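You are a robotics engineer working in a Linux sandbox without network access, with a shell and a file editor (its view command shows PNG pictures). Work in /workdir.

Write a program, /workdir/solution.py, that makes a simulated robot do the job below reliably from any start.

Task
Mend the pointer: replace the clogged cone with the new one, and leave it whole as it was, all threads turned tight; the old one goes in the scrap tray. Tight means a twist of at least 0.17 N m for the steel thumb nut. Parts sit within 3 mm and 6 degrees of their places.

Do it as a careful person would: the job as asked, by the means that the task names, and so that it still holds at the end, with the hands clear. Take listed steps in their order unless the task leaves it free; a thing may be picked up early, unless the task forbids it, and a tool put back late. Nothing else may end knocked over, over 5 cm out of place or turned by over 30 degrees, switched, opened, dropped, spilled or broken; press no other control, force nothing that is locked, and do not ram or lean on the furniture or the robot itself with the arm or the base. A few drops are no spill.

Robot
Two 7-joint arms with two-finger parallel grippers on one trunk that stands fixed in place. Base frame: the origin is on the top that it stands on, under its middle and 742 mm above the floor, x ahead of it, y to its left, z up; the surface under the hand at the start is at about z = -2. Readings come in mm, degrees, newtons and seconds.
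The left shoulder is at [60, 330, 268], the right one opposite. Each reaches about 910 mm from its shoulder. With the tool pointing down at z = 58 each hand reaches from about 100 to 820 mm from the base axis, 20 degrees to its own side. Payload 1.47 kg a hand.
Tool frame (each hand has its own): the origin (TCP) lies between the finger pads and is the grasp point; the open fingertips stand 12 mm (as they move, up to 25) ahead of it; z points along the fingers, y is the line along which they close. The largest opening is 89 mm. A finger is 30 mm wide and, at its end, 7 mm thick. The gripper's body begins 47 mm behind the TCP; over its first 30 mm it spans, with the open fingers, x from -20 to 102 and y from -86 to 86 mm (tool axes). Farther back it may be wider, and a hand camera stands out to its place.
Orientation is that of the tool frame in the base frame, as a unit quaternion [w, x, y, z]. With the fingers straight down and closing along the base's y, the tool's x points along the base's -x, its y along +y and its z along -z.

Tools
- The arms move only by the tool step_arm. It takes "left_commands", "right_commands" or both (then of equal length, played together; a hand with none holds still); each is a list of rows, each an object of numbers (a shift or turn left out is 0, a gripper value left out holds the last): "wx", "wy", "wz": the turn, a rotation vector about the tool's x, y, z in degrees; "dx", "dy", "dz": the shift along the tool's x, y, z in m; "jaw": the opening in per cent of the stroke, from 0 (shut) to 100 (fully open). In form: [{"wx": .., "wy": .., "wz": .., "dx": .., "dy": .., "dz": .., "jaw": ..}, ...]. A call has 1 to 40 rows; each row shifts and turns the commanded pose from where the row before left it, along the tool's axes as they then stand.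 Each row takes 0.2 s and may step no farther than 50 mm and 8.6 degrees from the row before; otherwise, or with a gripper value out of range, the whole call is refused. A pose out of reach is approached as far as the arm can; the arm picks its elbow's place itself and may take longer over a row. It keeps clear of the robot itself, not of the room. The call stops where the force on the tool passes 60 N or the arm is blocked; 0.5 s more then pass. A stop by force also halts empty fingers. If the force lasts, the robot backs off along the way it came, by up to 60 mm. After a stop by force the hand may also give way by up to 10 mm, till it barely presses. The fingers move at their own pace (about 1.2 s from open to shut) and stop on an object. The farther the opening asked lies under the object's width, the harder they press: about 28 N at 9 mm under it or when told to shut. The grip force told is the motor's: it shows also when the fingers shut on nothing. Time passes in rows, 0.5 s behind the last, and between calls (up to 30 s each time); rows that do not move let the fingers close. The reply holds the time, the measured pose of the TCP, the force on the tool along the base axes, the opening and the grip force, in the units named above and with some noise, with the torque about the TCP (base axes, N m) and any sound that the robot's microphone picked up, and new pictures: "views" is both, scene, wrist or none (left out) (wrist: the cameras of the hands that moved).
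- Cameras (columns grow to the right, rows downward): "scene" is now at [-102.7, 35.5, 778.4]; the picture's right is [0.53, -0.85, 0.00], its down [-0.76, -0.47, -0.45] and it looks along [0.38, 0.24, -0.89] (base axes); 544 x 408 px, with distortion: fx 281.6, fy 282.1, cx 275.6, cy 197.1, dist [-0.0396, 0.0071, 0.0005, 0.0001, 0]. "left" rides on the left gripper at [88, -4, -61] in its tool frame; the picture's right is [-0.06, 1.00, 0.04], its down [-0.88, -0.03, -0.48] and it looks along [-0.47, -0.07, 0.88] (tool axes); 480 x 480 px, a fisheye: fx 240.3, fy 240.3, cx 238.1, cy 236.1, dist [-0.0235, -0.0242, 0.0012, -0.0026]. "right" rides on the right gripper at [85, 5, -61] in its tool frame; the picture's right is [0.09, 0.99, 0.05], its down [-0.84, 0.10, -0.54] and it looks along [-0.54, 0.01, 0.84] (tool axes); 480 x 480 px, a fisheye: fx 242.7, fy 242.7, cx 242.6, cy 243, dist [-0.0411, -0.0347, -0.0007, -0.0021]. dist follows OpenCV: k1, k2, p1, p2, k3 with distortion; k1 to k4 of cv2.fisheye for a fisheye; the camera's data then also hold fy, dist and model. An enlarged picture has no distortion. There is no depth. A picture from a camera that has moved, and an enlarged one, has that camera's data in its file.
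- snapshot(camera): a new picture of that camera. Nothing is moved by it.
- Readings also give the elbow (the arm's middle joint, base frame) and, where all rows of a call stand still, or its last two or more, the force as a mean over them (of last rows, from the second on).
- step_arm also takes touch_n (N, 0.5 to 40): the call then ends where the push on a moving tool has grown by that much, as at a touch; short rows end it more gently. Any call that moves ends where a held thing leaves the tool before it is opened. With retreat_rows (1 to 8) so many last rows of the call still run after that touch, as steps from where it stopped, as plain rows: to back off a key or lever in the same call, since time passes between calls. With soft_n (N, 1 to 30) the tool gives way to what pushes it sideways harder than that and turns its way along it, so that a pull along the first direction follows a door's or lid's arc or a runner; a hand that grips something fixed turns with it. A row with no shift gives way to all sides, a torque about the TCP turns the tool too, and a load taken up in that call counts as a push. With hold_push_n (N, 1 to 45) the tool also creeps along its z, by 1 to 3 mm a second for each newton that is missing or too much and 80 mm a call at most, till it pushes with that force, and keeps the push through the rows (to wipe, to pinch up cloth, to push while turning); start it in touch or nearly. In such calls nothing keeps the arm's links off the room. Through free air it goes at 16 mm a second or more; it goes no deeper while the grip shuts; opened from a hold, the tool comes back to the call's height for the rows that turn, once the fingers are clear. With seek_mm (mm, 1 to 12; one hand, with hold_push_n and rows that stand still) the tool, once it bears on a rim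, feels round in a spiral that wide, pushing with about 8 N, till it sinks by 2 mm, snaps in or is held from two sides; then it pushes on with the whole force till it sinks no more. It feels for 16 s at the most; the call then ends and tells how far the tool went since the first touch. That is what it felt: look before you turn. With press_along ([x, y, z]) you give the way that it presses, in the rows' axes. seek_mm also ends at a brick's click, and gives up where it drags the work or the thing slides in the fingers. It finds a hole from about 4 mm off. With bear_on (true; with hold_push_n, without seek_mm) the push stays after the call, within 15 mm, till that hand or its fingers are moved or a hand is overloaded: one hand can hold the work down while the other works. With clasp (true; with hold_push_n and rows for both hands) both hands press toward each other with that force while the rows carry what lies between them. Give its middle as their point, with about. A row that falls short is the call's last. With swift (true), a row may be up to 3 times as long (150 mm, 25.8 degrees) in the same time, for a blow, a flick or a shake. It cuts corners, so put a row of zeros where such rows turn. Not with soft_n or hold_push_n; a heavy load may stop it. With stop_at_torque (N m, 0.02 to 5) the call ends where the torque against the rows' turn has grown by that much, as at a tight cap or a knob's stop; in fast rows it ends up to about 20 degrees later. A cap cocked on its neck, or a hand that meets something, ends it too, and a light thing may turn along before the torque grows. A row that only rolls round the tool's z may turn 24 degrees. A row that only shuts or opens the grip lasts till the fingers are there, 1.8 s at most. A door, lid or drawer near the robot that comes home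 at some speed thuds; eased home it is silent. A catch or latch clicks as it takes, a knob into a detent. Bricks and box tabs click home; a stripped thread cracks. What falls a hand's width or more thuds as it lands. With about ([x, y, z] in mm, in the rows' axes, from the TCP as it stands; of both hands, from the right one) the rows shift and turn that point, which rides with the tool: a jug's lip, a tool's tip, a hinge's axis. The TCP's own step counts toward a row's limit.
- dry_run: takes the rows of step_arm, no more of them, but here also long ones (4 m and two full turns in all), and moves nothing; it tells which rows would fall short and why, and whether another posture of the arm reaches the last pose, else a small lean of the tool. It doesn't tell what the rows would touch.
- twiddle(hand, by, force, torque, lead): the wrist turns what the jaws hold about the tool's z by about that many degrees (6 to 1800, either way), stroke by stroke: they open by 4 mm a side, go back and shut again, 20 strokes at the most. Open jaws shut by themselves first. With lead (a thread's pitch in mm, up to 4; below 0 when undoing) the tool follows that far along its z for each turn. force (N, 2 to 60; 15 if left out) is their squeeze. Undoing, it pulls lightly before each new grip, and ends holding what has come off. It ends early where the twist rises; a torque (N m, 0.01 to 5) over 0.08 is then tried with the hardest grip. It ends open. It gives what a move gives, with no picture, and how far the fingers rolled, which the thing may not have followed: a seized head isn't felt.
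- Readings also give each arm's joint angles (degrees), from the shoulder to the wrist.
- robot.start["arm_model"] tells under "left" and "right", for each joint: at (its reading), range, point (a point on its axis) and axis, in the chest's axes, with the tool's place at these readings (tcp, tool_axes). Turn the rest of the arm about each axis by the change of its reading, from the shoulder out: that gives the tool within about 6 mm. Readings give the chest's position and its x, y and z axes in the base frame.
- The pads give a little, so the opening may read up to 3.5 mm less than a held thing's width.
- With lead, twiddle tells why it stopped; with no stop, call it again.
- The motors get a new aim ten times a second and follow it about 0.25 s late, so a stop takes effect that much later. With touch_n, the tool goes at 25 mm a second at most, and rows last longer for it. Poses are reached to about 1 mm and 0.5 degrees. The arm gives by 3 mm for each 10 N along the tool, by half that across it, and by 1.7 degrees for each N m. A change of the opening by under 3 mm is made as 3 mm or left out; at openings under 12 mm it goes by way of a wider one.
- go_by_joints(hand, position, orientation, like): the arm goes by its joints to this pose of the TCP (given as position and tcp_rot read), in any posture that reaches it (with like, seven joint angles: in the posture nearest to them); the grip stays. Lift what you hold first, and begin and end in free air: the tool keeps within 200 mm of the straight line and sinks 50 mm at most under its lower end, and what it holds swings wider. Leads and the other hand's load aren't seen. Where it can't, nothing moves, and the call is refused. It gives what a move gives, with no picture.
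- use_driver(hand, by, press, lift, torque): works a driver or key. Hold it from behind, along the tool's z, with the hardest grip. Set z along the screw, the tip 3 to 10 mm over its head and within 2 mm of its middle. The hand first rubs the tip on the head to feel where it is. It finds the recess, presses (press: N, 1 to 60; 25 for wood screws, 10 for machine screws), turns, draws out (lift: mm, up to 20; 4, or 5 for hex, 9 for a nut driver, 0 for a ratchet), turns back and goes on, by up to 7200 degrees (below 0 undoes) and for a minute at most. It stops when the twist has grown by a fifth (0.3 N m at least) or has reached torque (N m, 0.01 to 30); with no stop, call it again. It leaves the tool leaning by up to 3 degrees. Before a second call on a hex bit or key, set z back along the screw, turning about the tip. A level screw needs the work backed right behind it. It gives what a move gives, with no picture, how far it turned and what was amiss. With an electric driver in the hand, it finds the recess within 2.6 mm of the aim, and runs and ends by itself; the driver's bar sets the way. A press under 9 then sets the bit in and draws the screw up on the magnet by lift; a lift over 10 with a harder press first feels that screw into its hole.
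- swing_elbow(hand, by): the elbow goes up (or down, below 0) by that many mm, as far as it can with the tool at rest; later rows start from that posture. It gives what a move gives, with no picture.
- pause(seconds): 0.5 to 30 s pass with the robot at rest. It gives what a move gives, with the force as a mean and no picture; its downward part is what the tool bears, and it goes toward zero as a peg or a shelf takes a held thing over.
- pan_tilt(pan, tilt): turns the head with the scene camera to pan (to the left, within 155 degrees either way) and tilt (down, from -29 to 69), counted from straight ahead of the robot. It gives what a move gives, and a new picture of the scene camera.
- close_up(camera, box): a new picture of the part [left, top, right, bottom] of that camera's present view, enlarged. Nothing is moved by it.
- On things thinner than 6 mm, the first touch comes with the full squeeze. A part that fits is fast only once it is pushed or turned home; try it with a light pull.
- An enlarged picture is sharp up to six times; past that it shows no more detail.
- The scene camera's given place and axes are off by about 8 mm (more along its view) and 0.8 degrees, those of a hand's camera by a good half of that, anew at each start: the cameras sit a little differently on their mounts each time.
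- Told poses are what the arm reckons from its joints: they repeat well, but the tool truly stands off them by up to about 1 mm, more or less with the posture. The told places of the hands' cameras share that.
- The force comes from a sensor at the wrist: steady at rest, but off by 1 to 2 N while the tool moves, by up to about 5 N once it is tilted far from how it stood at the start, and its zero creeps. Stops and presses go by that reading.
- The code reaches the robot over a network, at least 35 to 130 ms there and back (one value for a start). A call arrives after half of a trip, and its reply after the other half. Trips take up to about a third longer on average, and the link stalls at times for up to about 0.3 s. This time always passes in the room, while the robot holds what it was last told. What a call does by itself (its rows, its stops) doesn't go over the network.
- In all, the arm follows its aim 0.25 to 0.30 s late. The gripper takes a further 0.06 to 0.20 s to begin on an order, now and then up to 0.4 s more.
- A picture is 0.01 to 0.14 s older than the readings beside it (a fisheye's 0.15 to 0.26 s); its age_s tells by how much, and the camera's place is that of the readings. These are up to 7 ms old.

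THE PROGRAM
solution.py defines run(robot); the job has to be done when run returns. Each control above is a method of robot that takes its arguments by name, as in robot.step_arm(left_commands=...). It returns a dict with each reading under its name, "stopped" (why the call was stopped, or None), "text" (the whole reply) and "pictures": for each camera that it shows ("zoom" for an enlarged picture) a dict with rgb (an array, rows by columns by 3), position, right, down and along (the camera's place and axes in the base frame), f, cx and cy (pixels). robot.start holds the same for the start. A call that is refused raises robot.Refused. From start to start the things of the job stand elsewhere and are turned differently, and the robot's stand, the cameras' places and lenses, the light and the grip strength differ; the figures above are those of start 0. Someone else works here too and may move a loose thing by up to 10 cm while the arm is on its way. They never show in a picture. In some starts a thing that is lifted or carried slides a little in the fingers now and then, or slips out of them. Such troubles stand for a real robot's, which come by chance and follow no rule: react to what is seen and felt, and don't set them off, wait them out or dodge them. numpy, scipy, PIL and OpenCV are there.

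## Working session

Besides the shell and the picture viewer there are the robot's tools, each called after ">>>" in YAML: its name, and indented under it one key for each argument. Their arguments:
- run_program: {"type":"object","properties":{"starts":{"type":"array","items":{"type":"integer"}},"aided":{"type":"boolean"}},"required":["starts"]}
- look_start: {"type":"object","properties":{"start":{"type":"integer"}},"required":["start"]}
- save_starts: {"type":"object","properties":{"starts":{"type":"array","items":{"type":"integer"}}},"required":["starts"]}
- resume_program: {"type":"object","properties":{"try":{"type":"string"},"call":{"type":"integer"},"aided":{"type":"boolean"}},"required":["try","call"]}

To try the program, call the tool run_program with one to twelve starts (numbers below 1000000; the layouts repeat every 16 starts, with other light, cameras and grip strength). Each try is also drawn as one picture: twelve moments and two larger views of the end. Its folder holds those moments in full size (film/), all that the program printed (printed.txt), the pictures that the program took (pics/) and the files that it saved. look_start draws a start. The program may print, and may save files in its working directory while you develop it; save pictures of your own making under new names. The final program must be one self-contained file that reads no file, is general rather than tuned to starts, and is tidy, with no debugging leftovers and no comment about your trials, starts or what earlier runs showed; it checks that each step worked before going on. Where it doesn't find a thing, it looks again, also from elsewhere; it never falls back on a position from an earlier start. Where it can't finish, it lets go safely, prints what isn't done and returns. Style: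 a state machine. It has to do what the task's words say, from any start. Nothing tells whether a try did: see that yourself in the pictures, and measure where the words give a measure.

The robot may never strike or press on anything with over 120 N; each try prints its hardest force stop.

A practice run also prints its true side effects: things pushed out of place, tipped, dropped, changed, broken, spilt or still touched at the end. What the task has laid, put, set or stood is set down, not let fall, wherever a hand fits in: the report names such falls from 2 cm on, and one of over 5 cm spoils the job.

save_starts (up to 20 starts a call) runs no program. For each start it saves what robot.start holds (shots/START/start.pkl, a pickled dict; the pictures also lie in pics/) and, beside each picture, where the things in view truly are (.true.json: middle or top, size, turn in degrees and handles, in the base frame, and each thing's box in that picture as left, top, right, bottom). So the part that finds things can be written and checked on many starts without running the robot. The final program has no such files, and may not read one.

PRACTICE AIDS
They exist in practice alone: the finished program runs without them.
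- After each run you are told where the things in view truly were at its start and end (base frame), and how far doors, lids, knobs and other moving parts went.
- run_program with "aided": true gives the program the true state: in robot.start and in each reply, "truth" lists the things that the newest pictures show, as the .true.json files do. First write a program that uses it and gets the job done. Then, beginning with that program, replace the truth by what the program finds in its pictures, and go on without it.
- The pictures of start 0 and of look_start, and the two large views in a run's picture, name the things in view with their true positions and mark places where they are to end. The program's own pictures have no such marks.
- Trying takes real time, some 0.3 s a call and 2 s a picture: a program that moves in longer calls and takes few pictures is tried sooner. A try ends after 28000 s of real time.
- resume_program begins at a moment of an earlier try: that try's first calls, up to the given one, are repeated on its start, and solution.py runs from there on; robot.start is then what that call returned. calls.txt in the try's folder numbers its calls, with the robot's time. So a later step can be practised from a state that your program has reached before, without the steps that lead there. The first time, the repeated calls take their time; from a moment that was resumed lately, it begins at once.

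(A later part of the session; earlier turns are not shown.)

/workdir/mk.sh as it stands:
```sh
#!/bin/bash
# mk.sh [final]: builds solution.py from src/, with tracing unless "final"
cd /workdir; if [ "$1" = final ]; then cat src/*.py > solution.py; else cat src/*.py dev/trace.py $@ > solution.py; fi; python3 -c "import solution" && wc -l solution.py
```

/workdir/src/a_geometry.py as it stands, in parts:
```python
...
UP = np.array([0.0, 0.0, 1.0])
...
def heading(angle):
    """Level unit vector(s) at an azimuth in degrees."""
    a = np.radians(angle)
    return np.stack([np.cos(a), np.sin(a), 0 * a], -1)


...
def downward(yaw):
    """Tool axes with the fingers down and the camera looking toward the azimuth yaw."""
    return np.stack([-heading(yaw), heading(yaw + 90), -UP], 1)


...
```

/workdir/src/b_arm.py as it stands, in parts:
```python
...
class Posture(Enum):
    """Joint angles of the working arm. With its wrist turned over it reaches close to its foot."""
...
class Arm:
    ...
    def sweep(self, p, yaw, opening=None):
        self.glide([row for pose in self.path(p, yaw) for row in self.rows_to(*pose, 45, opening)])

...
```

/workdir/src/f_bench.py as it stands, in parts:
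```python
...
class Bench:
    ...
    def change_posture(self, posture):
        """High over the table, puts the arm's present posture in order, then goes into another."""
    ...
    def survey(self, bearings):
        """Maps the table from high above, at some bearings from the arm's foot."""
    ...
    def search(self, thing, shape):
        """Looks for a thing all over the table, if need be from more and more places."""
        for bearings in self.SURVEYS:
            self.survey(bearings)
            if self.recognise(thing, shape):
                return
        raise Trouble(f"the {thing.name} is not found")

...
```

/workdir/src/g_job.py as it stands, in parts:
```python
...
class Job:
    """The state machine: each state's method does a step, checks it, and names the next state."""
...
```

>>> run_program:
  starts: [17,19,22,23,24,25,26,28,29,32,59,69]
  aided: true

```text
start 17: the program ran to its end; ended at 715 s after 396 calls; force stops 0; side effects: none; picture: runs/044_start17/film.png
truly, at the start (base frame, mm): new cone middle [247.0, 512.0, 13.0], turned -169.0 degrees; pointer hood middle [228.0, 343.0, 64.0], turned -87.0 degrees; scrap tray top [299.0, 207.0, 2.0], turned -95.0 degrees; tone block middle [465.0, 31.0, 9.0], turned 47.0 degrees; tone block middle [377.0, 73.0, 9.0], turned -131.0 degrees; tone block middle [485.0, -100.0, 9.0], turned 165.0 degrees; tone block middle [279.0, 76.0, 9.0], turned -58.0 degrees; tone scale frame middle [333.0, -120.0, 5.0], turned -77.0 degrees; tone block middle [474.0, -228.0, 9.0], turned -77.0 degrees; scrap tray middle [299.0, 207.0, 12.0], turned -95.0 degrees
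truly, at the end (base frame, mm): new cone middle [227.0, 344.0, 42.0], turned 96.0 degrees; pointer hood middle [227.0, 343.0, 64.0], turned -87.0 degrees; clogged cone middle [300.0, 209.0, 17.0], turned -111.0 degrees; scrap tray top [299.0, 207.0, 2.0], turned -95.0 degrees; scrap tray middle [299.0, 207.0, 12.0], turned -95.0 degrees; pointer base middle [227.0, 343.0, 41.0], turned -87.0 degrees; tone block middle [279.0, 76.0, 9.0], turned -58.0 degrees; tone block middle [377.0, 73.0, 9.0], turned -131.0 degrees; tone block middle [465.0, 31.0, 9.0], turned 47.0 degrees; leaflet middle [463.0, 480.0, 138.0], turned -83.0 degrees; tone block middle [360.0, -316.0, 9.0], turned -4.0 degrees; tone block middle [453.0, -336.0, 9.0], turned -138.0 degrees; tone block middle [474.0, -228.0, 9.0], turned -77.0 degrees; tone scale frame middle [333.0, -120.0, 5.0], turned -77.0 degrees; tone block middle [485.0, -100.0, 9.0], turned 165.0 degrees
The nut is tightened with 0.28 N m.
The pointer is mended, and the clogged cone is in the scrap tray.

start 19: the program ran to its end; ended at 734 s after 400 calls; force stops 0; side effects: none; picture: runs/044_start19/film.png
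truly, at the start (base frame, mm): new cone middle [345.0, 342.0, 8.0], turned -133.0 degrees; pointer hood middle [307.0, 186.0, 61.0], turned -104.0 degrees; scrap tray top [270.0, 43.0, -4.0], turned -80.0 degrees; leaflet middle [506.0, 164.0, 118.0], turned -98.0 degrees; scrap tray middle [270.0, 43.0, 5.0], turned -80.0 degrees; tone block middle [374.0, -83.0, 4.0], turned -167.0 degrees; pointer base middle [307.0, 186.0, 38.0], turned -104.0 degrees; tone block middle [248.0, -76.0, 4.0], turned -100.0 degrees; tone block middle [423.0, -192.0, 4.0], turned -7.0 degrees
truly, at the end (base frame, mm): new cone middle [308.0, 189.0, 38.0], turned -148.0 degrees; steel thumb nut middle [307.0, 189.0, 77.0], turned -39.0 degrees; pointer hood middle [307.0, 189.0, 61.0], turned -104.0 degrees; clogged cone middle [268.0, 35.0, 12.0], turned -128.0 degrees; scrap tray top [270.0, 43.0, -4.0], turned -80.0 degrees; scrap tray middle [270.0, 43.0, 5.0], turned -80.0 degrees; pointer base middle [307.0, 189.0, 38.0], turned -105.0 degrees; tone block middle [248.0, -76.0, 4.0], turned -100.0 degrees; tone block middle [374.0, -83.0, 4.0], turned -167.0 degrees; leaflet middle [506.0, 164.0, 118.0], turned -98.0 degrees; tone block middle [328.0, -304.0, 4.0], turned 179.0 degrees; tone block middle [423.0, -192.0, 4.0], turned -7.0 degrees; tone scale frame middle [236.0, -289.0, 0.0], turned -97.0 degrees; tone block middle [388.0, -458.0, 4.0], turned -53.0 degrees
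FETCH: the new cone is no longer under the hand
FETCH: the new cone is not seen at its place
The nut is tightened with 0.28 N m.
The pointer is mended, and the clogged cone is in the scrap tray.

start 22: the program ran to its end; ended at 602 s after 308 calls; force stops 0; side effects: none; picture: runs/044_start22/film.png
truly, at the start (base frame, mm): new cone middle [252.0, 558.0, 8.0], turned 171.0 degrees; pointer hood middle [357.0, 412.0, 57.0], turned -88.0 degrees; scrap tray top [344.0, 241.0, -3.0], turned -95.0 degrees; leaflet middle [544.0, 355.0, 127.0], turned -88.0 degrees; pointer base middle [357.0, 412.0, 35.0], turned -88.0 degrees; tone block middle [492.0, -58.0, 4.0], turned -143.0 degrees; tone block middle [419.0, 0.0, 4.0], turned 19.0 degrees; tone block middle [375.0, 118.0, 4.0], turned -105.0 degrees; tone block middle [494.0, -171.0, 4.0], turned -72.0 degrees; tone scale frame middle [324.0, -80.0, 0.0], turned -90.0 degrees; tone block middle [297.0, 114.0, 4.0], turned -52.0 degrees; scrap tray middle [344.0, 241.0, 7.0], turned -95.0 degrees; tone block middle [452.0, -276.0, 4.0], turned -101.0 degrees
truly, at the end (base frame, mm): new cone middle [430.0, 296.0, 10.0], turned -27.0 degrees; clamp collar middle [215.0, 119.0, 0.0], turned -157.0 degrees; steel thumb nut middle [261.0, 494.0, 0.0], turned -90.0 degrees; pointer hood middle [380.0, 554.0, 37.0], turned -108.0 degrees; clogged cone middle [344.0, 238.0, 12.0], turned -119.0 degrees; scrap tray top [344.0, 240.0, -3.0], turned -95.0 degrees; scrap tray middle [344.0, 240.0, 7.0], turned -95.0 degrees; leaflet middle [553.0, 354.0, 127.0], turned -87.0 degrees; pointer base middle [357.0, 412.0, 35.0], turned -88.0 degrees; tone block middle [375.0,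 118.0, 4.0], turned -105.0 degrees; tone block middle [297.0, 114.0, 4.0], turned -52.0 degrees; tone block middle [419.0, 0.0, 4.0], turned 19.0 degrees; tone block middle [452.0, -276.0, 4.0], turned -101.0 degrees; tone block middle [494.0, -171.0, 4.0], turned -72.0 degrees; tone block middle [251.0, -312.0, 4.0], turned -3.0 degrees; tone scale frame middle [324.0, -80.0, 0.0], turned -90.0 degrees
LIFT_OFF: the clogged cone has slid in the fingers
SET_ON: the left hand was stopped: stopped in row 4 (left hand): the held thing left the tool; the commanded pose is now the measured one
PICK_UP: the fingers met something on their way round the new cone
PICK_UP: the fingers met something on their way round the new cone
PICK_UP: the fingers met something on their way round the new cone
PICK_UP: the fingers met something on their way round the new cone
PICK_UP: the fingers met something on their way round the new cone
PICK_UP: the fingers met something on their way round the new cone
PICK_UP: the fingers met something on their way round the new cone
Not done: the new cone on; the collar on; the nut on; the hood on; the nut tight; the hood pressed home; the last look.

start 23: the program ran to its end; ended at 715 s after 404 calls; force stops 0; side effects: none; picture: runs/044_start23/film.png
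truly, at the start (base frame, mm): new cone middle [168.0, 189.0, 10.0], turned -133.0 degrees; pointer hood middle [304.0, 74.0, 62.0], turned -103.0 degrees; scrap tray top [324.0, 287.0, -2.0], turned 82.0 degrees; leaflet middle [569.0, 84.0, 136.0], turned -94.0 degrees; pointer base middle [304.0, 74.0, 39.0], turned -103.0 degrees; tone block middle [336.0, -134.0, 6.0], turned -112.0 degrees; tone block middle [244.0, -134.0, 6.0], turned -38.0 degrees; scrap tray middle [324.0, 287.0, 7.0], turned 82.0 degrees; tone block middle [400.0, -257.0, 6.0], turned 33.0 degrees
truly, at the end (base frame, mm): new cone middle [305.0, 76.0, 40.0], turned -128.0 degrees; pointer hood middle [304.0, 76.0, 62.0], turned -101.0 degrees; clogged cone middle [324.0, 285.0, 14.0], turned -68.0 degrees; scrap tray top [324.0, 287.0, -2.0], turned 82.0 degrees; scrap tray middle [324.0, 287.0, 7.0], turned 82.0 degrees; pointer base middle [304.0, 76.0, 39.0], turned -103.0 degrees; tone block middle [400.0, -257.0, 6.0], turned 33.0 degrees; leaflet middle [569.0, 84.0, 136.0], turned -94.0 degrees; tone block middle [425.0, -387.0, 6.0], turned 172.0 degrees; tone block middle [336.0, -134.0, 6.0], turned -112.0 degrees; tone scale frame middle [293.0, -430.0, 2.0], turned -97.0 degrees; tone block middle [244.0, -134.0, 6.0], turned -38.0 degrees; tone block middle [403.0, -481.0, 6.0], turned -63.0 degrees
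The nut is tightened with 0.27 N m.
The pointer is mended, and the clogged cone is in the scrap tray.

start 24: the program ran to its end; ended at 734 s after 414 calls; force stops 0; side effects: none; picture: runs/044_start24/film.png
truly, at the start (base frame, mm): new cone middle [165.0, 199.0, 7.0], turned -40.0 degrees; pointer hood middle [260.0, 39.0, 56.0], turned -106.0 degrees; scrap tray top [214.0, -116.0, -4.0], turned -118.0 degrees; leaflet middle [504.0, -16.0, 131.0], turned -93.0 degrees; tone block middle [293.0, -208.0, 3.0], turned -81.0 degrees; tone block middle [393.0, -336.0, 3.0], turned 21.0 degrees; pointer base middle [260.0, 39.0, 34.0], turned -106.0 degrees; scrap tray middle [214.0, -116.0, 6.0], turned -118.0 degrees; tone block middle [218.0, -241.0, 3.0], turned -122.0 degrees; tone block middle [307.0, -446.0, 3.0], turned 155.0 degrees
truly, at the end (base frame, mm): new cone middle [263.0, 43.0, 35.0], turned 1.0 degrees; clamp collar middle [262.0, 42.0, 57.0], turned -101.0 degrees; steel thumb nut middle [262.0, 42.0, 71.0], turned 66.0 degrees; pointer hood middle [262.0, 42.0, 56.0], turned -106.0 degrees; clogged cone middle [216.0, -116.0, 11.0], turned -117.0 degrees; scrap tray top [214.0, -116.0, -4.0], turned -118.0 degrees; scrap tray middle [214.0, -116.0, 6.0], turned -118.0 degrees; pointer base middle [262.0, 42.0, 34.0], turned -107.0 degrees; tone block middle [293.0, -208.0, 3.0], turned -81.0 degrees; tone block middle [218.0, -241.0, 3.0], turned -122.0 degrees; leaflet middle [504.0, -16.0, 131.0], turned -93.0 degrees; tone block middle [393.0, -336.0, 3.0], turned 21.0 degrees; tone block middle [307.0, -446.0, 3.0], turned 155.0 degrees; tone scale frame middle [200.0, -459.0, -1.0], turned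 -103.0 degrees
FETCH: the new cone is no longer under the hand
FETCH: the new cone is not seen at its place
The nut is tightened with 0.28 N m.
The pointer is mended, and the clogged cone is in the scrap tray.

start 25: the program ran to its end; ended at 616 s after 352 calls; force stops 0; side effects: none; picture: runs/044_start25/film.png
truly, at the start (base frame, mm): new cone middle [244.0, 569.0, 8.0], turned 101.0 degrees; pointer hood middle [305.0, 377.0, 58.0], turned -72.0 degrees; scrap tray top [301.0, 241.0, -3.0], turned -105.0 degrees; leaflet middle [527.0, 439.0, 133.0], turned -96.0 degrees; tone block middle [386.0, 112.0, 5.0], turned -68.0 degrees; tone block middle [291.0, 110.0, 5.0], turned -51.0 degrees; tone block middle [444.0, -34.0, 5.0], turned 9.0 degrees; pointer base middle [305.0, 377.0, 36.0], turned -72.0 degrees; scrap tray middle [301.0, 241.0, 7.0], turned -105.0 degrees; tone block middle [486.0, -101.0, 5.0], turned -153.0 degrees; tone scale frame middle [323.0, -114.0, 1.0], turned -86.0 degrees
truly, at the end (base frame, mm): new cone middle [307.0, 381.0, 37.0], turned 13.0 degrees; pointer hood middle [306.0, 380.0, 58.0], turned -74.0 degrees; clogged cone middle [302.0, 241.0, 12.0], turned -103.0 degrees; scrap tray top [301.0, 241.0, -3.0], turned -105.0 degrees; scrap tray middle [301.0, 241.0, 7.0], turned -105.0 degrees; pointer base middle [306.0, 380.0, 36.0], turned -72.0 degrees; tone block middle [291.0, 110.0, 5.0], turned -51.0 degrees; tone block middle [386.0, 112.0, 5.0], turned -68.0 degrees; leaflet middle [527.0, 439.0, 133.0], turned -96.0 degrees; tone block middle [427.0, -308.0, 5.0], turned -88.0 degrees; tone block middle [482.0, -222.0, 5.0], turned -24.0 degrees; tone block middle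 [331.0, -371.0, 5.0], turned -43.0 degrees; tone block middle [444.0, -34.0, 5.0], turned 9.0 degrees; tone scale frame middle [323.0, -114.0, 1.0], turned -86.0 degrees; tone block middle [486.0, -101.0, 5.0], turned -153.0 degrees
The nut is tightened with 0.25 N m.
The pointer is mended, and the clogged cone is in the scrap tray.

start 26: the program ran to its end; ended at 607 s after 362 calls; force stops 0; side effects: none; picture: runs/044_start26/film.png
truly, at the start (base frame, mm): new cone middle [196.0, 532.0, 12.0], turned 161.0 degrees; pointer hood middle [250.0, 393.0, 63.0], turned -77.0 degrees; scrap tray top [282.0, 211.0, 1.0], turned -93.0 degrees; tone block middle [447.0, -29.0, 7.0], turned -27.0 degrees; tone block middle [380.0, 93.0, 7.0], turned -113.0 degrees; tone block middle [366.0, -74.0, 7.0], turned -170.0 degrees; leaflet middle [528.0, 337.0, 124.0], turned -85.0 degrees; tone block middle [259.0, 102.0, 7.0], turned -110.0 degrees; tone block middle [373.0, -233.0, 7.0], turned -110.0 degrees; tone scale frame middle [278.0, -134.0, 4.0], turned -89.0 degrees; scrap tray middle [282.0, 211.0, 10.0], turned -93.0 degrees; tone block middle [405.0, -302.0, 7.0], turned -94.0 degrees
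truly, at the end (base frame, mm): new cone middle [251.0, 395.0, 41.0], turned 88.0 degrees; pointer hood middle [251.0, 394.0, 63.0], turned -77.0 degrees; clogged cone middle [279.0, 211.0, 16.0], turned -122.0 degrees; scrap tray top [282.0, 211.0, 1.0], turned -93.0 degrees; scrap tray middle [282.0, 211.0, 10.0], turned -93.0 degrees; tone block middle [259.0, 102.0, 7.0], turned -110.0 degrees; pointer base middle [251.0, 394.0, 41.0], turned -76.0 degrees; tone block middle [380.0, 93.0, 7.0], turned -113.0 degrees; leaflet middle [528.0, 337.0, 124.0], turned -85.0 degrees; tone block middle [405.0, -302.0, 7.0], turned -94.0 degrees; tone block middle [373.0, -233.0, 7.0], turned -110.0 degrees; tone block middle [447.0, -29.0, 7.0], turned -27.0 degrees; tone block middle [366.0, -74.0, 7.0], turned -170.0 degrees; tone scale frame middle [278.0, -134.0, 4.0], turned -89.0 degrees; tone block middle [201.0, -355.0, 7.0], turned -37.0 degrees
The nut is tightened with 0.29 N m.
The pointer is mended, and the clogged cone is in the scrap tray.

start 28: the program ran to its end; ended at 92 s after 80 calls; force stops 0; side effects: none; picture: runs/044_start28/film.png
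truly, at the start (base frame, mm): new cone middle [156.0, 497.0, 8.0], turned -17.0 degrees; pointer hood middle [281.0, 449.0, 60.0], turned -64.0 degrees; scrap tray top [292.0, 314.0, -3.0], turned -100.0 degrees; tone block middle [495.0, 84.0, 3.0], turned 46.0 degrees; tone block middle [416.0, -5.0, 3.0], turned -134.0 degrees; tone block middle [381.0, 147.0, 3.0], turned -85.0 degrees; tone scale frame middle [327.0, -26.0, 0.0], turned -81.0 degrees; tone block middle [482.0, -123.0, 3.0], turned -78.0 degrees; tone block middle [269.0, 200.0, 3.0], turned -90.0 degrees; leaflet middle [531.0, 375.0, 128.0], turned -85.0 degrees; scrap tray middle [292.0, 314.0, 6.0], turned -100.0 degrees; pointer base middle [281.0, 449.0, 37.0], turned -64.0 degrees; tone block middle [419.0, -279.0, 3.0], turned -46.0 degrees
truly, at the end (base frame, mm): new cone middle [156.0, 497.0, 8.0], turned -17.0 degrees; pointer hood middle [281.0, 449.0, 60.0], turned -64.0 degrees; scrap tray top [292.0, 314.0, -3.0], turned -100.0 degrees; pointer base middle [281.0, 449.0, 37.0], turned -64.0 degrees; scrap tray middle [292.0, 314.0, 6.0], turned -100.0 degrees; leaflet middle [531.0, 375.0, 128.0], turned -85.0 degrees; tone block middle [269.0, 200.0, 3.0], turned -90.0 degrees; tone block middle [419.0, -279.0, 3.0], turned -46.0 degrees; tone block middle [325.0, -297.0, 3.0], turned 7.0 degrees; tone block middle [381.0, 147.0, 3.0], turned -85.0 degrees; tone block middle [482.0, -123.0, 3.0], turned -78.0 degrees; tone scale frame middle [327.0, -26.0, 0.0], turned -81.0 degrees; tone block middle [416.0, -5.0, 3.0], turned -134.0 degrees; tone block middle [495.0, 84.0, 3.0], turned 46.0 degrees
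PULL_HOOD: go_by_joints was refused: it found no way there; nothing moved
PULL_HOOD: go_by_joints was refused: it found no way there; nothing moved
PULL_HOOD: go_by_joints was refused: it found no way there; nothing moved
PULL_HOOD: go_by_joints was refused: it found no way there; nothing moved
PULL_HOOD: go_by_joints was refused: it found no way there; nothing moved
PULL_HOOD: go_by_joints was refused: it found no way there; nothing moved
PULL_HOOD: go_by_joints was refused: it found no way there; nothing moved
Not done: the clogged cone into the scrap tray; the new cone on; the collar on; the nut on; the hood on; the nut tight; the hood pressed home; the last look.

start 29: the program ran to its end; ended at 604 s after 343 calls; force stops 0; side effects: none; picture: runs/044_start29/film.png
truly, at the start (base frame, mm): new cone middle [184.0, 437.0, 12.0], turned 109.0 degrees; pointer hood middle [302.0, 324.0, 65.0], turned -101.0 degrees; scrap tray top [273.0, 182.0, 0.0], turned -91.0 degrees; tone block middle [389.0, 57.0, 7.0], turned -152.0 degrees; leaflet middle [575.0, 415.0, 120.0], turned -88.0 degrees; tone block middle [282.0, 39.0, 7.0], turned -78.0 degrees; tone block middle [385.0, -65.0, 7.0], turned -9.0 degrees; scrap tray middle [273.0, 182.0, 9.0], turned -91.0 degrees; pointer base middle [302.0, 324.0, 41.0], turned -101.0 degrees; tone block middle [430.0, -134.0, 7.0], turned -173.0 degrees; tone scale frame middle [269.0, -157.0, 3.0], turned -103.0 degrees
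truly, at the end (base frame, mm): new cone middle [303.0, 326.0, 42.0], turned 84.0 degrees; pointer hood middle [303.0, 326.0, 65.0], turned -100.0 degrees; clogged cone middle [274.0, 180.0, 16.0], turned -134.0 degrees; scrap tray top [273.0, 182.0, 0.0], turned -91.0 degrees; scrap tray middle [273.0, 182.0, 9.0], turned -91.0 degrees; pointer base middle [303.0, 326.0, 41.0], turned -101.0 degrees; tone block middle [282.0, 39.0, 7.0], turned -78.0 degrees; tone block middle [389.0, 57.0, 7.0], turned -152.0 degrees; tone block middle [385.0, -65.0, 7.0], turned -9.0 degrees; tone block middle [386.0, -315.0, 7.0], turned -126.0 degrees; tone block middle [351.0, -398.0, 7.0], turned -98.0 degrees; tone block middle [430.0, -134.0, 7.0], turned -173.0 degrees; tone block middle [248.0, -348.0, 7.0], turned -14.0 degrees; tone scale frame middle [269.0, -157.0, 3.0], turned -103.0 degrees; leaflet middle [575.0, 415.0, 120.0], turned -88.0 degrees
The nut is tightened with 0.25 N m.
The pointer is mended, and the clogged cone is in the scrap tray.

start 32: the program ran to its end; ended at 630 s after 350 calls; force stops 0; side effects: none; picture: runs/044_start32/film.png
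truly, at the start (base frame, mm): new cone middle [395.0, 313.0, 13.0], turned -89.0 degrees; pointer hood middle [286.0, 278.0, 64.0], turned -79.0 degrees; scrap tray top [244.0, 101.0, 2.0], turned -144.0 degrees; tone block middle [346.0, -69.0, 8.0], turned -69.0 degrees; tone block middle [387.0, -159.0, 8.0], turned 0.0 degrees; leaflet middle [533.0, 368.0, 122.0], turned -96.0 degrees; scrap tray middle [244.0, 101.0, 11.0], turned -144.0 degrees; tone block middle [368.0, -241.0, 8.0], turned 175.0 degrees; tone block middle [202.0, -23.0, 8.0], turned -79.0 degrees; pointer base middle [286.0, 278.0, 41.0], turned -79.0 degrees
truly, at the end (base frame, mm): new cone middle [286.0, 279.0, 42.0], turned -67.0 degrees; pointer hood middle [286.0, 279.0, 64.0], turned -81.0 degrees; clogged cone middle [246.0, 103.0, 17.0], turned -118.0 degrees; scrap tray top [244.0, 101.0, 2.0], turned -144.0 degrees; scrap tray middle [244.0, 101.0, 11.0], turned -144.0 degrees; tone block middle [202.0, -23.0, 8.0], turned -79.0 degrees; pointer base middle [286.0, 279.0, 41.0], turned -79.0 degrees; tone block middle [346.0, -69.0, 8.0], turned -69.0 degrees; tone block middle [368.0, -241.0, 8.0], turned 175.0 degrees; tone block middle [387.0, -159.0, 8.0], turned 0.0 degrees; tone block middle [304.0, -341.0, 8.0], turned -57.0 degrees; tone scale frame middle [218.0, -230.0, 5.0], turned -96.0 degrees; leaflet middle [533.0, 368.0, 122.0], turned -96.0 degrees; tone block middle [240.0, -431.0, 8.0], turned -154.0 degrees
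The nut is tightened with 0.28 N m.
The pointer is mended, and the clogged cone is in the scrap tray.

start 59: the program ran to its end; ended at 726 s after 367 calls; force stops 0; side effects: none; picture: runs/044_start59/film.png
truly, at the start (base frame, mm): new cone middle [21.0, 185.0, 12.0], turned 45.0 degrees; pointer hood middle [188.0, 185.0, 62.0], turned -76.0 degrees; scrap tray top [212.0, 45.0, 0.0], turned -103.0 degrees; leaflet middle [415.0, 282.0, 134.0], turned -96.0 degrees; tone block middle [313.0, -82.0, 8.0], turned -66.0 degrees; tone block middle [382.0, -193.0, 8.0], turned -28.0 degrees; scrap tray middle [212.0, 45.0, 10.0], turned -103.0 degrees; tone block middle [201.0, -92.0, 8.0], turned -134.0 degrees; pointer base middle [188.0, 185.0, 40.0], turned -76.0 degrees
truly, at the end (base frame, mm): new cone middle [189.0, 189.0, 40.0], turned 169.0 degrees; pointer hood middle [188.0, 189.0, 62.0], turned -69.0 degrees; clogged cone middle [212.0, 42.0, 15.0], turned -70.0 degrees; scrap tray top [212.0, 45.0, 0.0], turned -103.0 degrees; scrap tray middle [212.0, 45.0, 10.0], turned -103.0 degrees; pointer base middle [188.0, 189.0, 40.0], turned -78.0 degrees; tone block middle [201.0, -92.0, 8.0], turned -134.0 degrees; tone block middle [313.0, -82.0, 8.0], turned -66.0 degrees; leaflet middle [415.0, 282.0, 134.0], turned -96.0 degrees; tone block middle [382.0, -193.0, 8.0], turned -28.0 degrees; tone block middle [317.0, -322.0, 8.0], turned 178.0 degrees; tone block middle [313.0, -416.0, 8.0], turned -67.0 degrees; tone scale frame middle [204.0, -297.0, 4.0], turned -87.0 degrees; tone block middle [297.0, -495.0, 8.0], turned -116.0 degrees
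The nut is tightened with 0.30 N m.
The pointer is mended, and the clogged cone is in the scrap tray.

start 69: the program ran to its end; ended at 792 s after 446 calls; force stops 0; side effects: none; picture: runs/044_start69/film.png
truly, at the start (base frame, mm): new cone middle [152.0, 466.0, 8.0], turned -145.0 degrees; pointer hood middle [187.0, 349.0, 58.0], turned -76.0 degrees; scrap tray top [243.0, 185.0, -3.0], turned -58.0 degrees; tone block middle [468.0, -18.0, 5.0], turned 4.0 degrees; tone block middle [358.0, 45.0, 5.0], turned -141.0 degrees; tone block middle [402.0, -82.0, 5.0], turned -148.0 degrees; tone block middle [238.0, 36.0, 5.0], turned -87.0 degrees; tone block middle [480.0, -183.0, 5.0], turned -82.0 degrees; tone scale frame middle [304.0, -151.0, 1.0], turned -75.0 degrees; scrap tray middle [243.0, 185.0, 7.0], turned -58.0 degrees; leaflet middle [411.0, 442.0, 126.0], turned -78.0 degrees; tone block middle [482.0, -330.0, 5.0], turned -75.0 degrees
truly, at the end (base frame, mm): new cone middle [186.0, 348.0, 36.0], turned -142.0 degrees; pointer hood middle [186.0, 347.0, 58.0], turned -76.0 degrees; clogged cone middle [244.0, 188.0, 12.0], turned -127.0 degrees; scrap tray top [243.0, 185.0, -3.0], turned -58.0 degrees; scrap tray middle [243.0, 185.0, 7.0], turned -58.0 degrees; tone block middle [482.0, -330.0, 5.0], turned -75.0 degrees; tone block middle [238.0, 36.0, 5.0], turned -87.0 degrees; tone block middle [480.0, -183.0, 5.0], turned -82.0 degrees; tone scale frame middle [304.0, -151.0, 1.0], turned -75.0 degrees; tone block middle [313.0, -408.0, 5.0], turned 35.0 degrees; pointer base middle [186.0, 347.0, 36.0], turned -77.0 degrees; tone block middle [358.0, 45.0, 5.0], turned -141.0 degrees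; tone block middle [402.0, -82.0, 5.0], turned -148.0 degrees; leaflet middle [411.0, 442.0, 126.0], turned -78.0 degrees; tone block middle [468.0, -18.0, 5.0], turned 4.0 degrees
The nut is tightened with 0.28 N m.
CHECK: the left hand cannot reach its aim
CHECK: the left hand cannot reach its aim
CHECK: the left hand cannot reach its aim
CHECK: the left hand cannot reach its aim
CHECK: the left hand cannot reach its aim
CHECK: the left hand cannot reach its aim
CHECK: the left hand cannot reach its aim
Not done: the last look.
```

```bash
cd /workdir && dev/sm 044; dev/so 044
```

```text
17 L1 extra make_room measure slide_back | pop -3.7 snap 13.2
19 L3 extra recover recover find fetch fetch | pop -18.3 snap 21.
     == fetch 163 the new cone is no longer under the hand == recover 167
     == fetch 171 the new cone is not seen at its place == recover 173
22 L6 extra recover lift_off find recover find pick_up recover find pick_up recover find pick_up recover find pick_up recover find pick_up recover find pick_up recover find pick_up recover find give_up recover | pop -19.1 snap
     == lift_off 138 the clogged cone has slid in the fingers == recover 148
     == set_on 186 the left hand was stopped: stopped in row 4 (left hand): the held thing left the tool; the commande == recover 192
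     == pick_up 220 the fingers met something on their way round the new cone == recover 224
     == pick_up 232 the fingers met something on their way round the new cone == recover 236
     == pick_up 244 the fingers met something on their way round the new cone == recover 248
     == pick_up 256 the fingers met something on their way round the new cone == recover 260
     == pick_up 268 the fingers met something on their way round the new cone == recover 272
     == pick_up 280 the fingers met something on their way round the new cone == recover 284
     == pick_up 292 the fingers met something on their way round the new cone == recover 296
23 L7 extra park fetch | pop -1.9 snap 0.6
24 L8 extra recover recover find park fetch fetch fetch | pop -12.2 snap 9.7
     == fetch 161 the new cone is no longer under the hand == recover 169
     == fetch 173 the new cone is not seen at its place == recover 175
25 L9 extra  | pop -19.5 snap 19.2
26 L10 extra  | pop -16.9 snap 36.
28 L12 extra recover pull_hood recover pull_hood recover pull_hood recover pull_hood recover pull_hood recover pull_hood recover give_up recover | pop snap
     == pull_hood 33 go_by_joints was refused: it found no way there; nothing moved == recover 37
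     == pull_hood 40 go_by_joints was refused: it found no way there; nothing moved == recover 43
     == pull_hood 46 go_by_joints was refused: it found no way there; nothing moved == recover 49
     == pull_hood 52 go_by_joints was refused: it found no way there; nothing moved == recover 55
     == pull_hood 58 go_by_joints was refused: it found no way there; nothing moved == recover 61
     == pull_hood 64 go_by_joints was refused: it found no way there; nothing moved == recover 67
     == pull_hood 70 go_by_joints was refused: it found no way there; nothing moved == recover 73
29 L13 extra  | pop -18.7 snap 26.7
32 L0 extra  | pop -16.9 snap 18.6
59 L11 extra  | pop -6.6 snap 18.5
69 L5 extra make_room measure slide_back recover check recover check recover check recover check recover check recover check recover give_up recover | pop -3.5 snap 16.9
     == check 394 the left hand cannot reach its aim == recover 395
     == check 400 the left hand cannot reach its aim == recover 402
     == check 407 the left hand cannot reach its aim == recover 409
     == check 414 the left hand cannot reach its aim == recover 416
     == check 421 the left hand cannot reach its aim == recover 423
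     == check 428 the left hand cannot reach its aim == recover 430
     == check 435 the left hand cannot reach its aim == recover 437
044_start17 col3 | 044_start19 | 044_start22 new0 | 044_start23 | 044_start24 | 044_start25 | 044_start26 col3 | 044_start28 | 044_start29 | 044_start32 | 044_start59 | 044_start69 | 
```

```bash
cd /workdir && dev/l 044_start22 "== lift_off 138" 30 130 "TRUE (tone|scr|poi|ste|cla|lea)|look_at|straddle"; dev/l 044_start22 "^184 " 22 150 "TRUE (tone|scr|poi|ste|cla|clo)|look_at|straddle"; J=1 dev/l 044_start22 "== pick_up 220" 9 150 "TRUE (tone|scr|poi|ste|cla|clo)"; grep -m6 " examine new" runs/044_start22/log.txt | sed -E 's/ +/ /g'
```

```text
== lift_off 138
145 t291 l shut_on/set_jaws [356. 412.1 49.7] y-84.3 F [-0.1 -0.5 0.3] T0.00 w35.3 
 146 fit clasp clogged cone [355.63 412.5 21.8 ] d [-0.43 0.62 0. ] size 0.963 tilt 0.0 sup 0.88 agree 0.77
147 t295 l lift_off/feel_to [356.1 411.9 104. ] y-84.3 F [ 0. -0.2 -0.6] T-0.01 w31.1 
 TRUE clogged cone [356.0, 412.0, 74.0] -86.0 0 [59.0, 89.0]
 148 fit check_grip clogged cone [355.36 411.69 59.28] d [-0.37 -0.61 -0.32] size 0.963 tilt 0.7 sup 0.97 agree 0.87
!! TROUBLE the clogged cone has slid in the fingers
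== recover 148
149 t296 l recover [356.1 411.9 103.8] y-84.3 F [ 0.3 -0.1 -0.8] T-0.01 w31.1 
 TRUE clogged cone [356.0, 412.0, 73.0] -86.0 0 [58.0, 88.0]
150 t300 l recover/feel_to [356.3 412. 66.2] y-84.3 F [-0.1 -0.2 0.5] T-0.01 w31.1 TOUCH
 TRUE clogged cone [356.0, 412.0, 36.0] -86.0 0 [21.0, 51.0]
151 t302 l recover/set_jaws [356.3 412. 66.1] y-84.3 F [-0.2 -0.4 0. ] T-0.01 w53.5 
152 t303 l rise/move [356.2 411.9 148.6] y-84.3 F [-0.2 -0.4 -0.3] T-0.01 w53.5 
153 t304 l recover/move [356.1 411.9 148.4] y-84.3 F [ 0.2 -0.2 -0.1] T-0.01 w53.5 
== plan 153
== find 153
154 t306 l sweep/glide [356.1 411.9 148.3] y-84.3 F [ 0. -0.4 -0.3] T-0.01 w88.5 
== plan 156
== lift_off 156
163 t315 l shut_on/set_jaws [355.9 412.3 49.2] y-84.7 F [ 1.2 -0.1 0.2] T-0.02 w35.3 
 164 fit clasp clogged cone [355.76 412.85 21.8 ] d [-0.14 0.46 0. ] size 0.961 tilt 0.0 sup 0.87 agree 0.79
165 t319 l lift_off/feel_to [355.9 412.1 103.8] y-84.7 F [ 0. -0.1 -0.4] T-0.01 w35.3 
 TRUE clogged cone [356.0, 412.0, 90.0] -86.0 0 [76.0, 105.0]
 166 fit check_grip clogged cone [355.52 412.43 76.7 ] d [-0.2 -0.18 -0.2 ] size 0.961 tilt 0.1 sup 0.98 agree 0.95
== plan 166
== scrap 166
167 t324 l carry/glide [335. 222.2 81.5] y-117.7 F [ 0.1 -0.1 -0.7] T-0.01 w35.3 
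 TRUE clogged cone [335.0, 222.0, 68.0] -119.0 0 [53.0, 83.0]
 169 fit check_grip clogged cone [334.37 222.49 54.1 ] d [-0.39 -0.13 -0.31] size 0.961 tilt 0.4 sup 0.97 agree 0.91
185 t350 l shut_on/set_jaws [252.3 558.8 20.6] y-152.7 F [-0.1 -0.1 0. ] T0.00 w35.3 
 TRUE new cone [252.0, 559.0, 8.0] 171.0 0 [-7.0, 23.0]
 186 fit clasp new cone [251.76 558.83 -6.21] d [-0.26 0.22 0. ] size 0.962 tilt 0.0 sup 0.97 agree 0.96
== plan 186
== set_on 186
187 t355 l carry/glide [360. 382.2 140.8] y-84.7 F [ 0. -0.4 -0.9] T-0.02 w35.3 
 TRUE new cone [360.0, 382.0, 128.0] -121.0 0 [113.0, 143.0]
 189 fit check_grip new cone [359.52 381.9 113.68] d [-0.32 0.09 0.19] size 0.962 tilt 0.3 sup 0.97 agree 0.93
 191 fit set_on spindle's tip [356.12 412.51 68.16] d [0.03 0.05 0. ] size 0.966 tilt 0.0 sup 0.83 agree 0.82
192 t358 l set_on/move [356.5 413. 141.1] y-84.7 F [-0.2 -0.5 0.1] T-0.01 w23.5 stopped in row 4 (left hand): the held thing left the tool; the comman
 TRUE new cone [425.0, 301.0, 10.0] -33.0 100 [-17.0, 37.0]
!! TROUBLE the left hand was stopped: stopped in row 4 (left hand): the held thing left the tool; the commanded pose is now the measured one
== recover 192
193 t359 l recover [356.5 412.8 141. ] y-84.7 F [ 0.3 -0.3 0.1] T-0.01 w23.5 
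 TRUE new cone [430.0, 296.0, 10.0] -27.0 100 [-13.0, 33.0]
194 t360 l recover/set_jaws [356.5 412.8 141. ] y-84.7 F [-0.1 -0.4 0.2] T-0.01 w45.6 
195 t361 l rise/move [356.8 412.8 149.3] y-84.7 F [-0.2 -0.3 -0.2] T-0.01 w45.6 
196 t362 l recover/move [356.7 412.7 149.1] y-84.7 F [ 0.1 -0.3 -0.2] T-0.01 w45.6 
== plan 196
== find 196
197 t364 l sweep/glide [356. 412. 149.1] y-84.7 F [-0.1 -0.2 -0.3] T-0.01 w88.5 
200 t366 l sweep/glide [317.7 401.6 148.8] y-54.3 F [-0.2 0.1 0. ] T-0.01 w69.7 
== pick_up 220
221 t403 l sweep/glide [428.2 294.2 148.6] y64.7 F [-0.2 -0.1 0.3] T0.00 w49.6 J [ 38 -15 -32 144 -10 48 -101 373] 
222 t404 l pick_up/move [427.4 293.8 95.4] y64.8 F [-0.4 -0.5 0.1] T-0.01 w49.6 J [ 36 -8 -26 150 -25 36 -84 344] 
 223 fit look_at new cone [436.68 308.99 13.08] d [ 0.12 -0.26 0. ] size 0.966 tilt 101.0 sup 0.85 agree 0.88
224 t408 l pick_up/feel_to [427.8 293.5 43.2] y64.8 F [-1.3 0.4 0.9] T0.00 w49.6 J [ 35 2 -26 151 -25 25 -83 315] TOUCH
 TRUE leaflet [545.0, 355.0, 127.0] -88.0 0 [-7.0, 261.0]
!! TROUBLE the fingers met something on their way round the new cone
== recover 224
225 t410 l recover [427.8 293.4 43.2] y65.0 F [-1.4 0.5 0.9] T0.01 w49.6 J [ 35 2 -26 151 -25 25 -83 315] 
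 examine new cone [355.98 412.65 113.9 ] NO score 0.09 sup 0.07 pres 0.00 red 0 tilt 101 alt 0.03/101
 examine new cone [345. 240. -6.21] NO score 1.81 sup 0.84 pres 0.96 red 0 tilt 0 alt 0.99/180
 examine new cone [430. 295. -6.21] [429.56 296.25 10.3 ] toward -115 score 1.37 sup 0.59 pres 1.00 red 1 tilt 101 alt 0.71/101
 examine new cone [430.68 295.99 -6.21] [429.41 296.39 10.3 ] toward -116 score 1.33 sup 0.55 pres 1.00 red 1 tilt 101 alt 0.72/101
 examine new cone [430.11 295.86 -6.21] [429.59 296.43 10.3 ] toward -115 score 1.45 sup 0.65 pres 1.00 red 1 tilt 101 alt 0.70/101
 examine new cone [430.15 295.86 -6.21] [429.58 296.27 10.3 ] toward -115 score 1.43 sup 0.64 pres 1.00 red 1 tilt 101 alt 0.73/101
```

```bash
cd /workdir && cat > /tmp/p.py <<'E'
import re
def run(robot):
    job=Job(robot); _J['job']=job; b=job.bench; h=job.hand
    job.survey()
    for post,reaches in ((Posture.PLAIN,(245,270,300,340,400,480)),(Posture.CLOSE_LEFT,(190,215,240,270,320,400))):
        b.change_posture(post); h.sweep(h.foot+270*heading(-10)+170*UP,-100)
        for r in reaches:
            o=[]
            for rolls in ((-50,-35,-20,-10,0),(-175,-220,-270,-310,-325,-340,-350)):
                last=None
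                for roll in rolls:
                    p=h.foot+r*heading(-10)
                    ok=h.reaches([(p+150*UP,downward(-10+(roll-90)/2)),(p+150*UP,downward(-10+roll)),(p+15*UP,downward(-10+roll))])
                    if not ok: m=re.search(r'row (\d): ([^;(]*)',h.readings['text']); last=(last,m and m.group(1),m and m.group(2)[-22:]); break
                    last=roll
                o.append(last)
            print(post.name,r,*o)
E
./mk.sh /tmp/p.py
```

```text
1865 solution.py
```

>>> run_program:
  starts: [2]
  aided: true

```text
start 2: the program ran to its end; ended at 50 s after 140 calls; force stops 0; side effects: none; picture: runs/045_start2/film.png
truly, at the start (base frame, mm): new cone middle [439.0, 402.0, 7.0], turned 175.0 degrees; pointer hood middle [367.0, 259.0, 59.0], turned -117.0 degrees; scrap tray top [406.0, 104.0, -5.0], turned -117.0 degrees; tone block middle [417.0, -28.0, 2.0], turned -99.0 degrees; scrap tray middle [406.0, 104.0, 4.0], turned -117.0 degrees; leaflet middle [642.0, 166.0, 122.0], turned -107.0 degrees; tone block middle [294.0, -17.0, 2.0], turned -58.0 degrees; tone block middle [457.0, -148.0, 2.0], turned -50.0 degrees; pointer base middle [367.0, 259.0, 36.0], turned -117.0 degrees; tone block middle [337.0, -286.0, 2.0], turned 149.0 degrees; tone scale frame middle [252.0, -238.0, -1.0], turned -103.0 degrees
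truly, at the end (base frame, mm): pointer hood middle [367.0, 259.0, 59.0], turned -117.0 degrees; scrap tray top [406.0, 104.0, -5.0], turned -117.0 degrees; pointer base middle [367.0, 259.0, 36.0], turned -117.0 degrees; scrap tray middle [406.0, 104.0, 4.0], turned -117.0 degrees; tone block middle [337.0, -286.0, 2.0], turned 149.0 degrees; leaflet middle [642.0, 166.0, 122.0], turned -107.0 degrees; tone block middle [294.0, -17.0, 2.0], turned -58.0 degrees; tone block middle [457.0, -148.0, 2.0], turned -50.0 degrees; tone block middle [417.0, -28.0, 2.0], turned -99.0 degrees; tone scale frame middle [252.0, -238.0, -1.0], turned -103.0 degrees; tone block middle [348.0, -423.0, 2.0], turned -72.0 degrees; tone block middle [229.0, -488.0, 2.0], turned -83.0 degrees
PLAIN 245 0 -350
PLAIN 270 0 -350
PLAIN 300 0 -350
PLAIN 340 0 -350
PLAIN 400 0 -350
PLAIN 480 0 -350
CLOSE_LEFT 190 0 (-220, '2', 'joint 6, 7 at its end ')
CLOSE_LEFT 215 0 (-220, '2', 'joint 6, 7 at its end ')
CLOSE_LEFT 240 0 (-220, '2', 'joint 6, 7 at its end ')
CLOSE_LEFT 270 0 (-220, '2', 'joint 6, 7 at its end ')
CLOSE_LEFT 320 0 (-220, '2', 'joint 6, 7 at its end ')
CLOSE_LEFT 400 0 (-220, '2', 'joint 6, 7 at its end ')
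```

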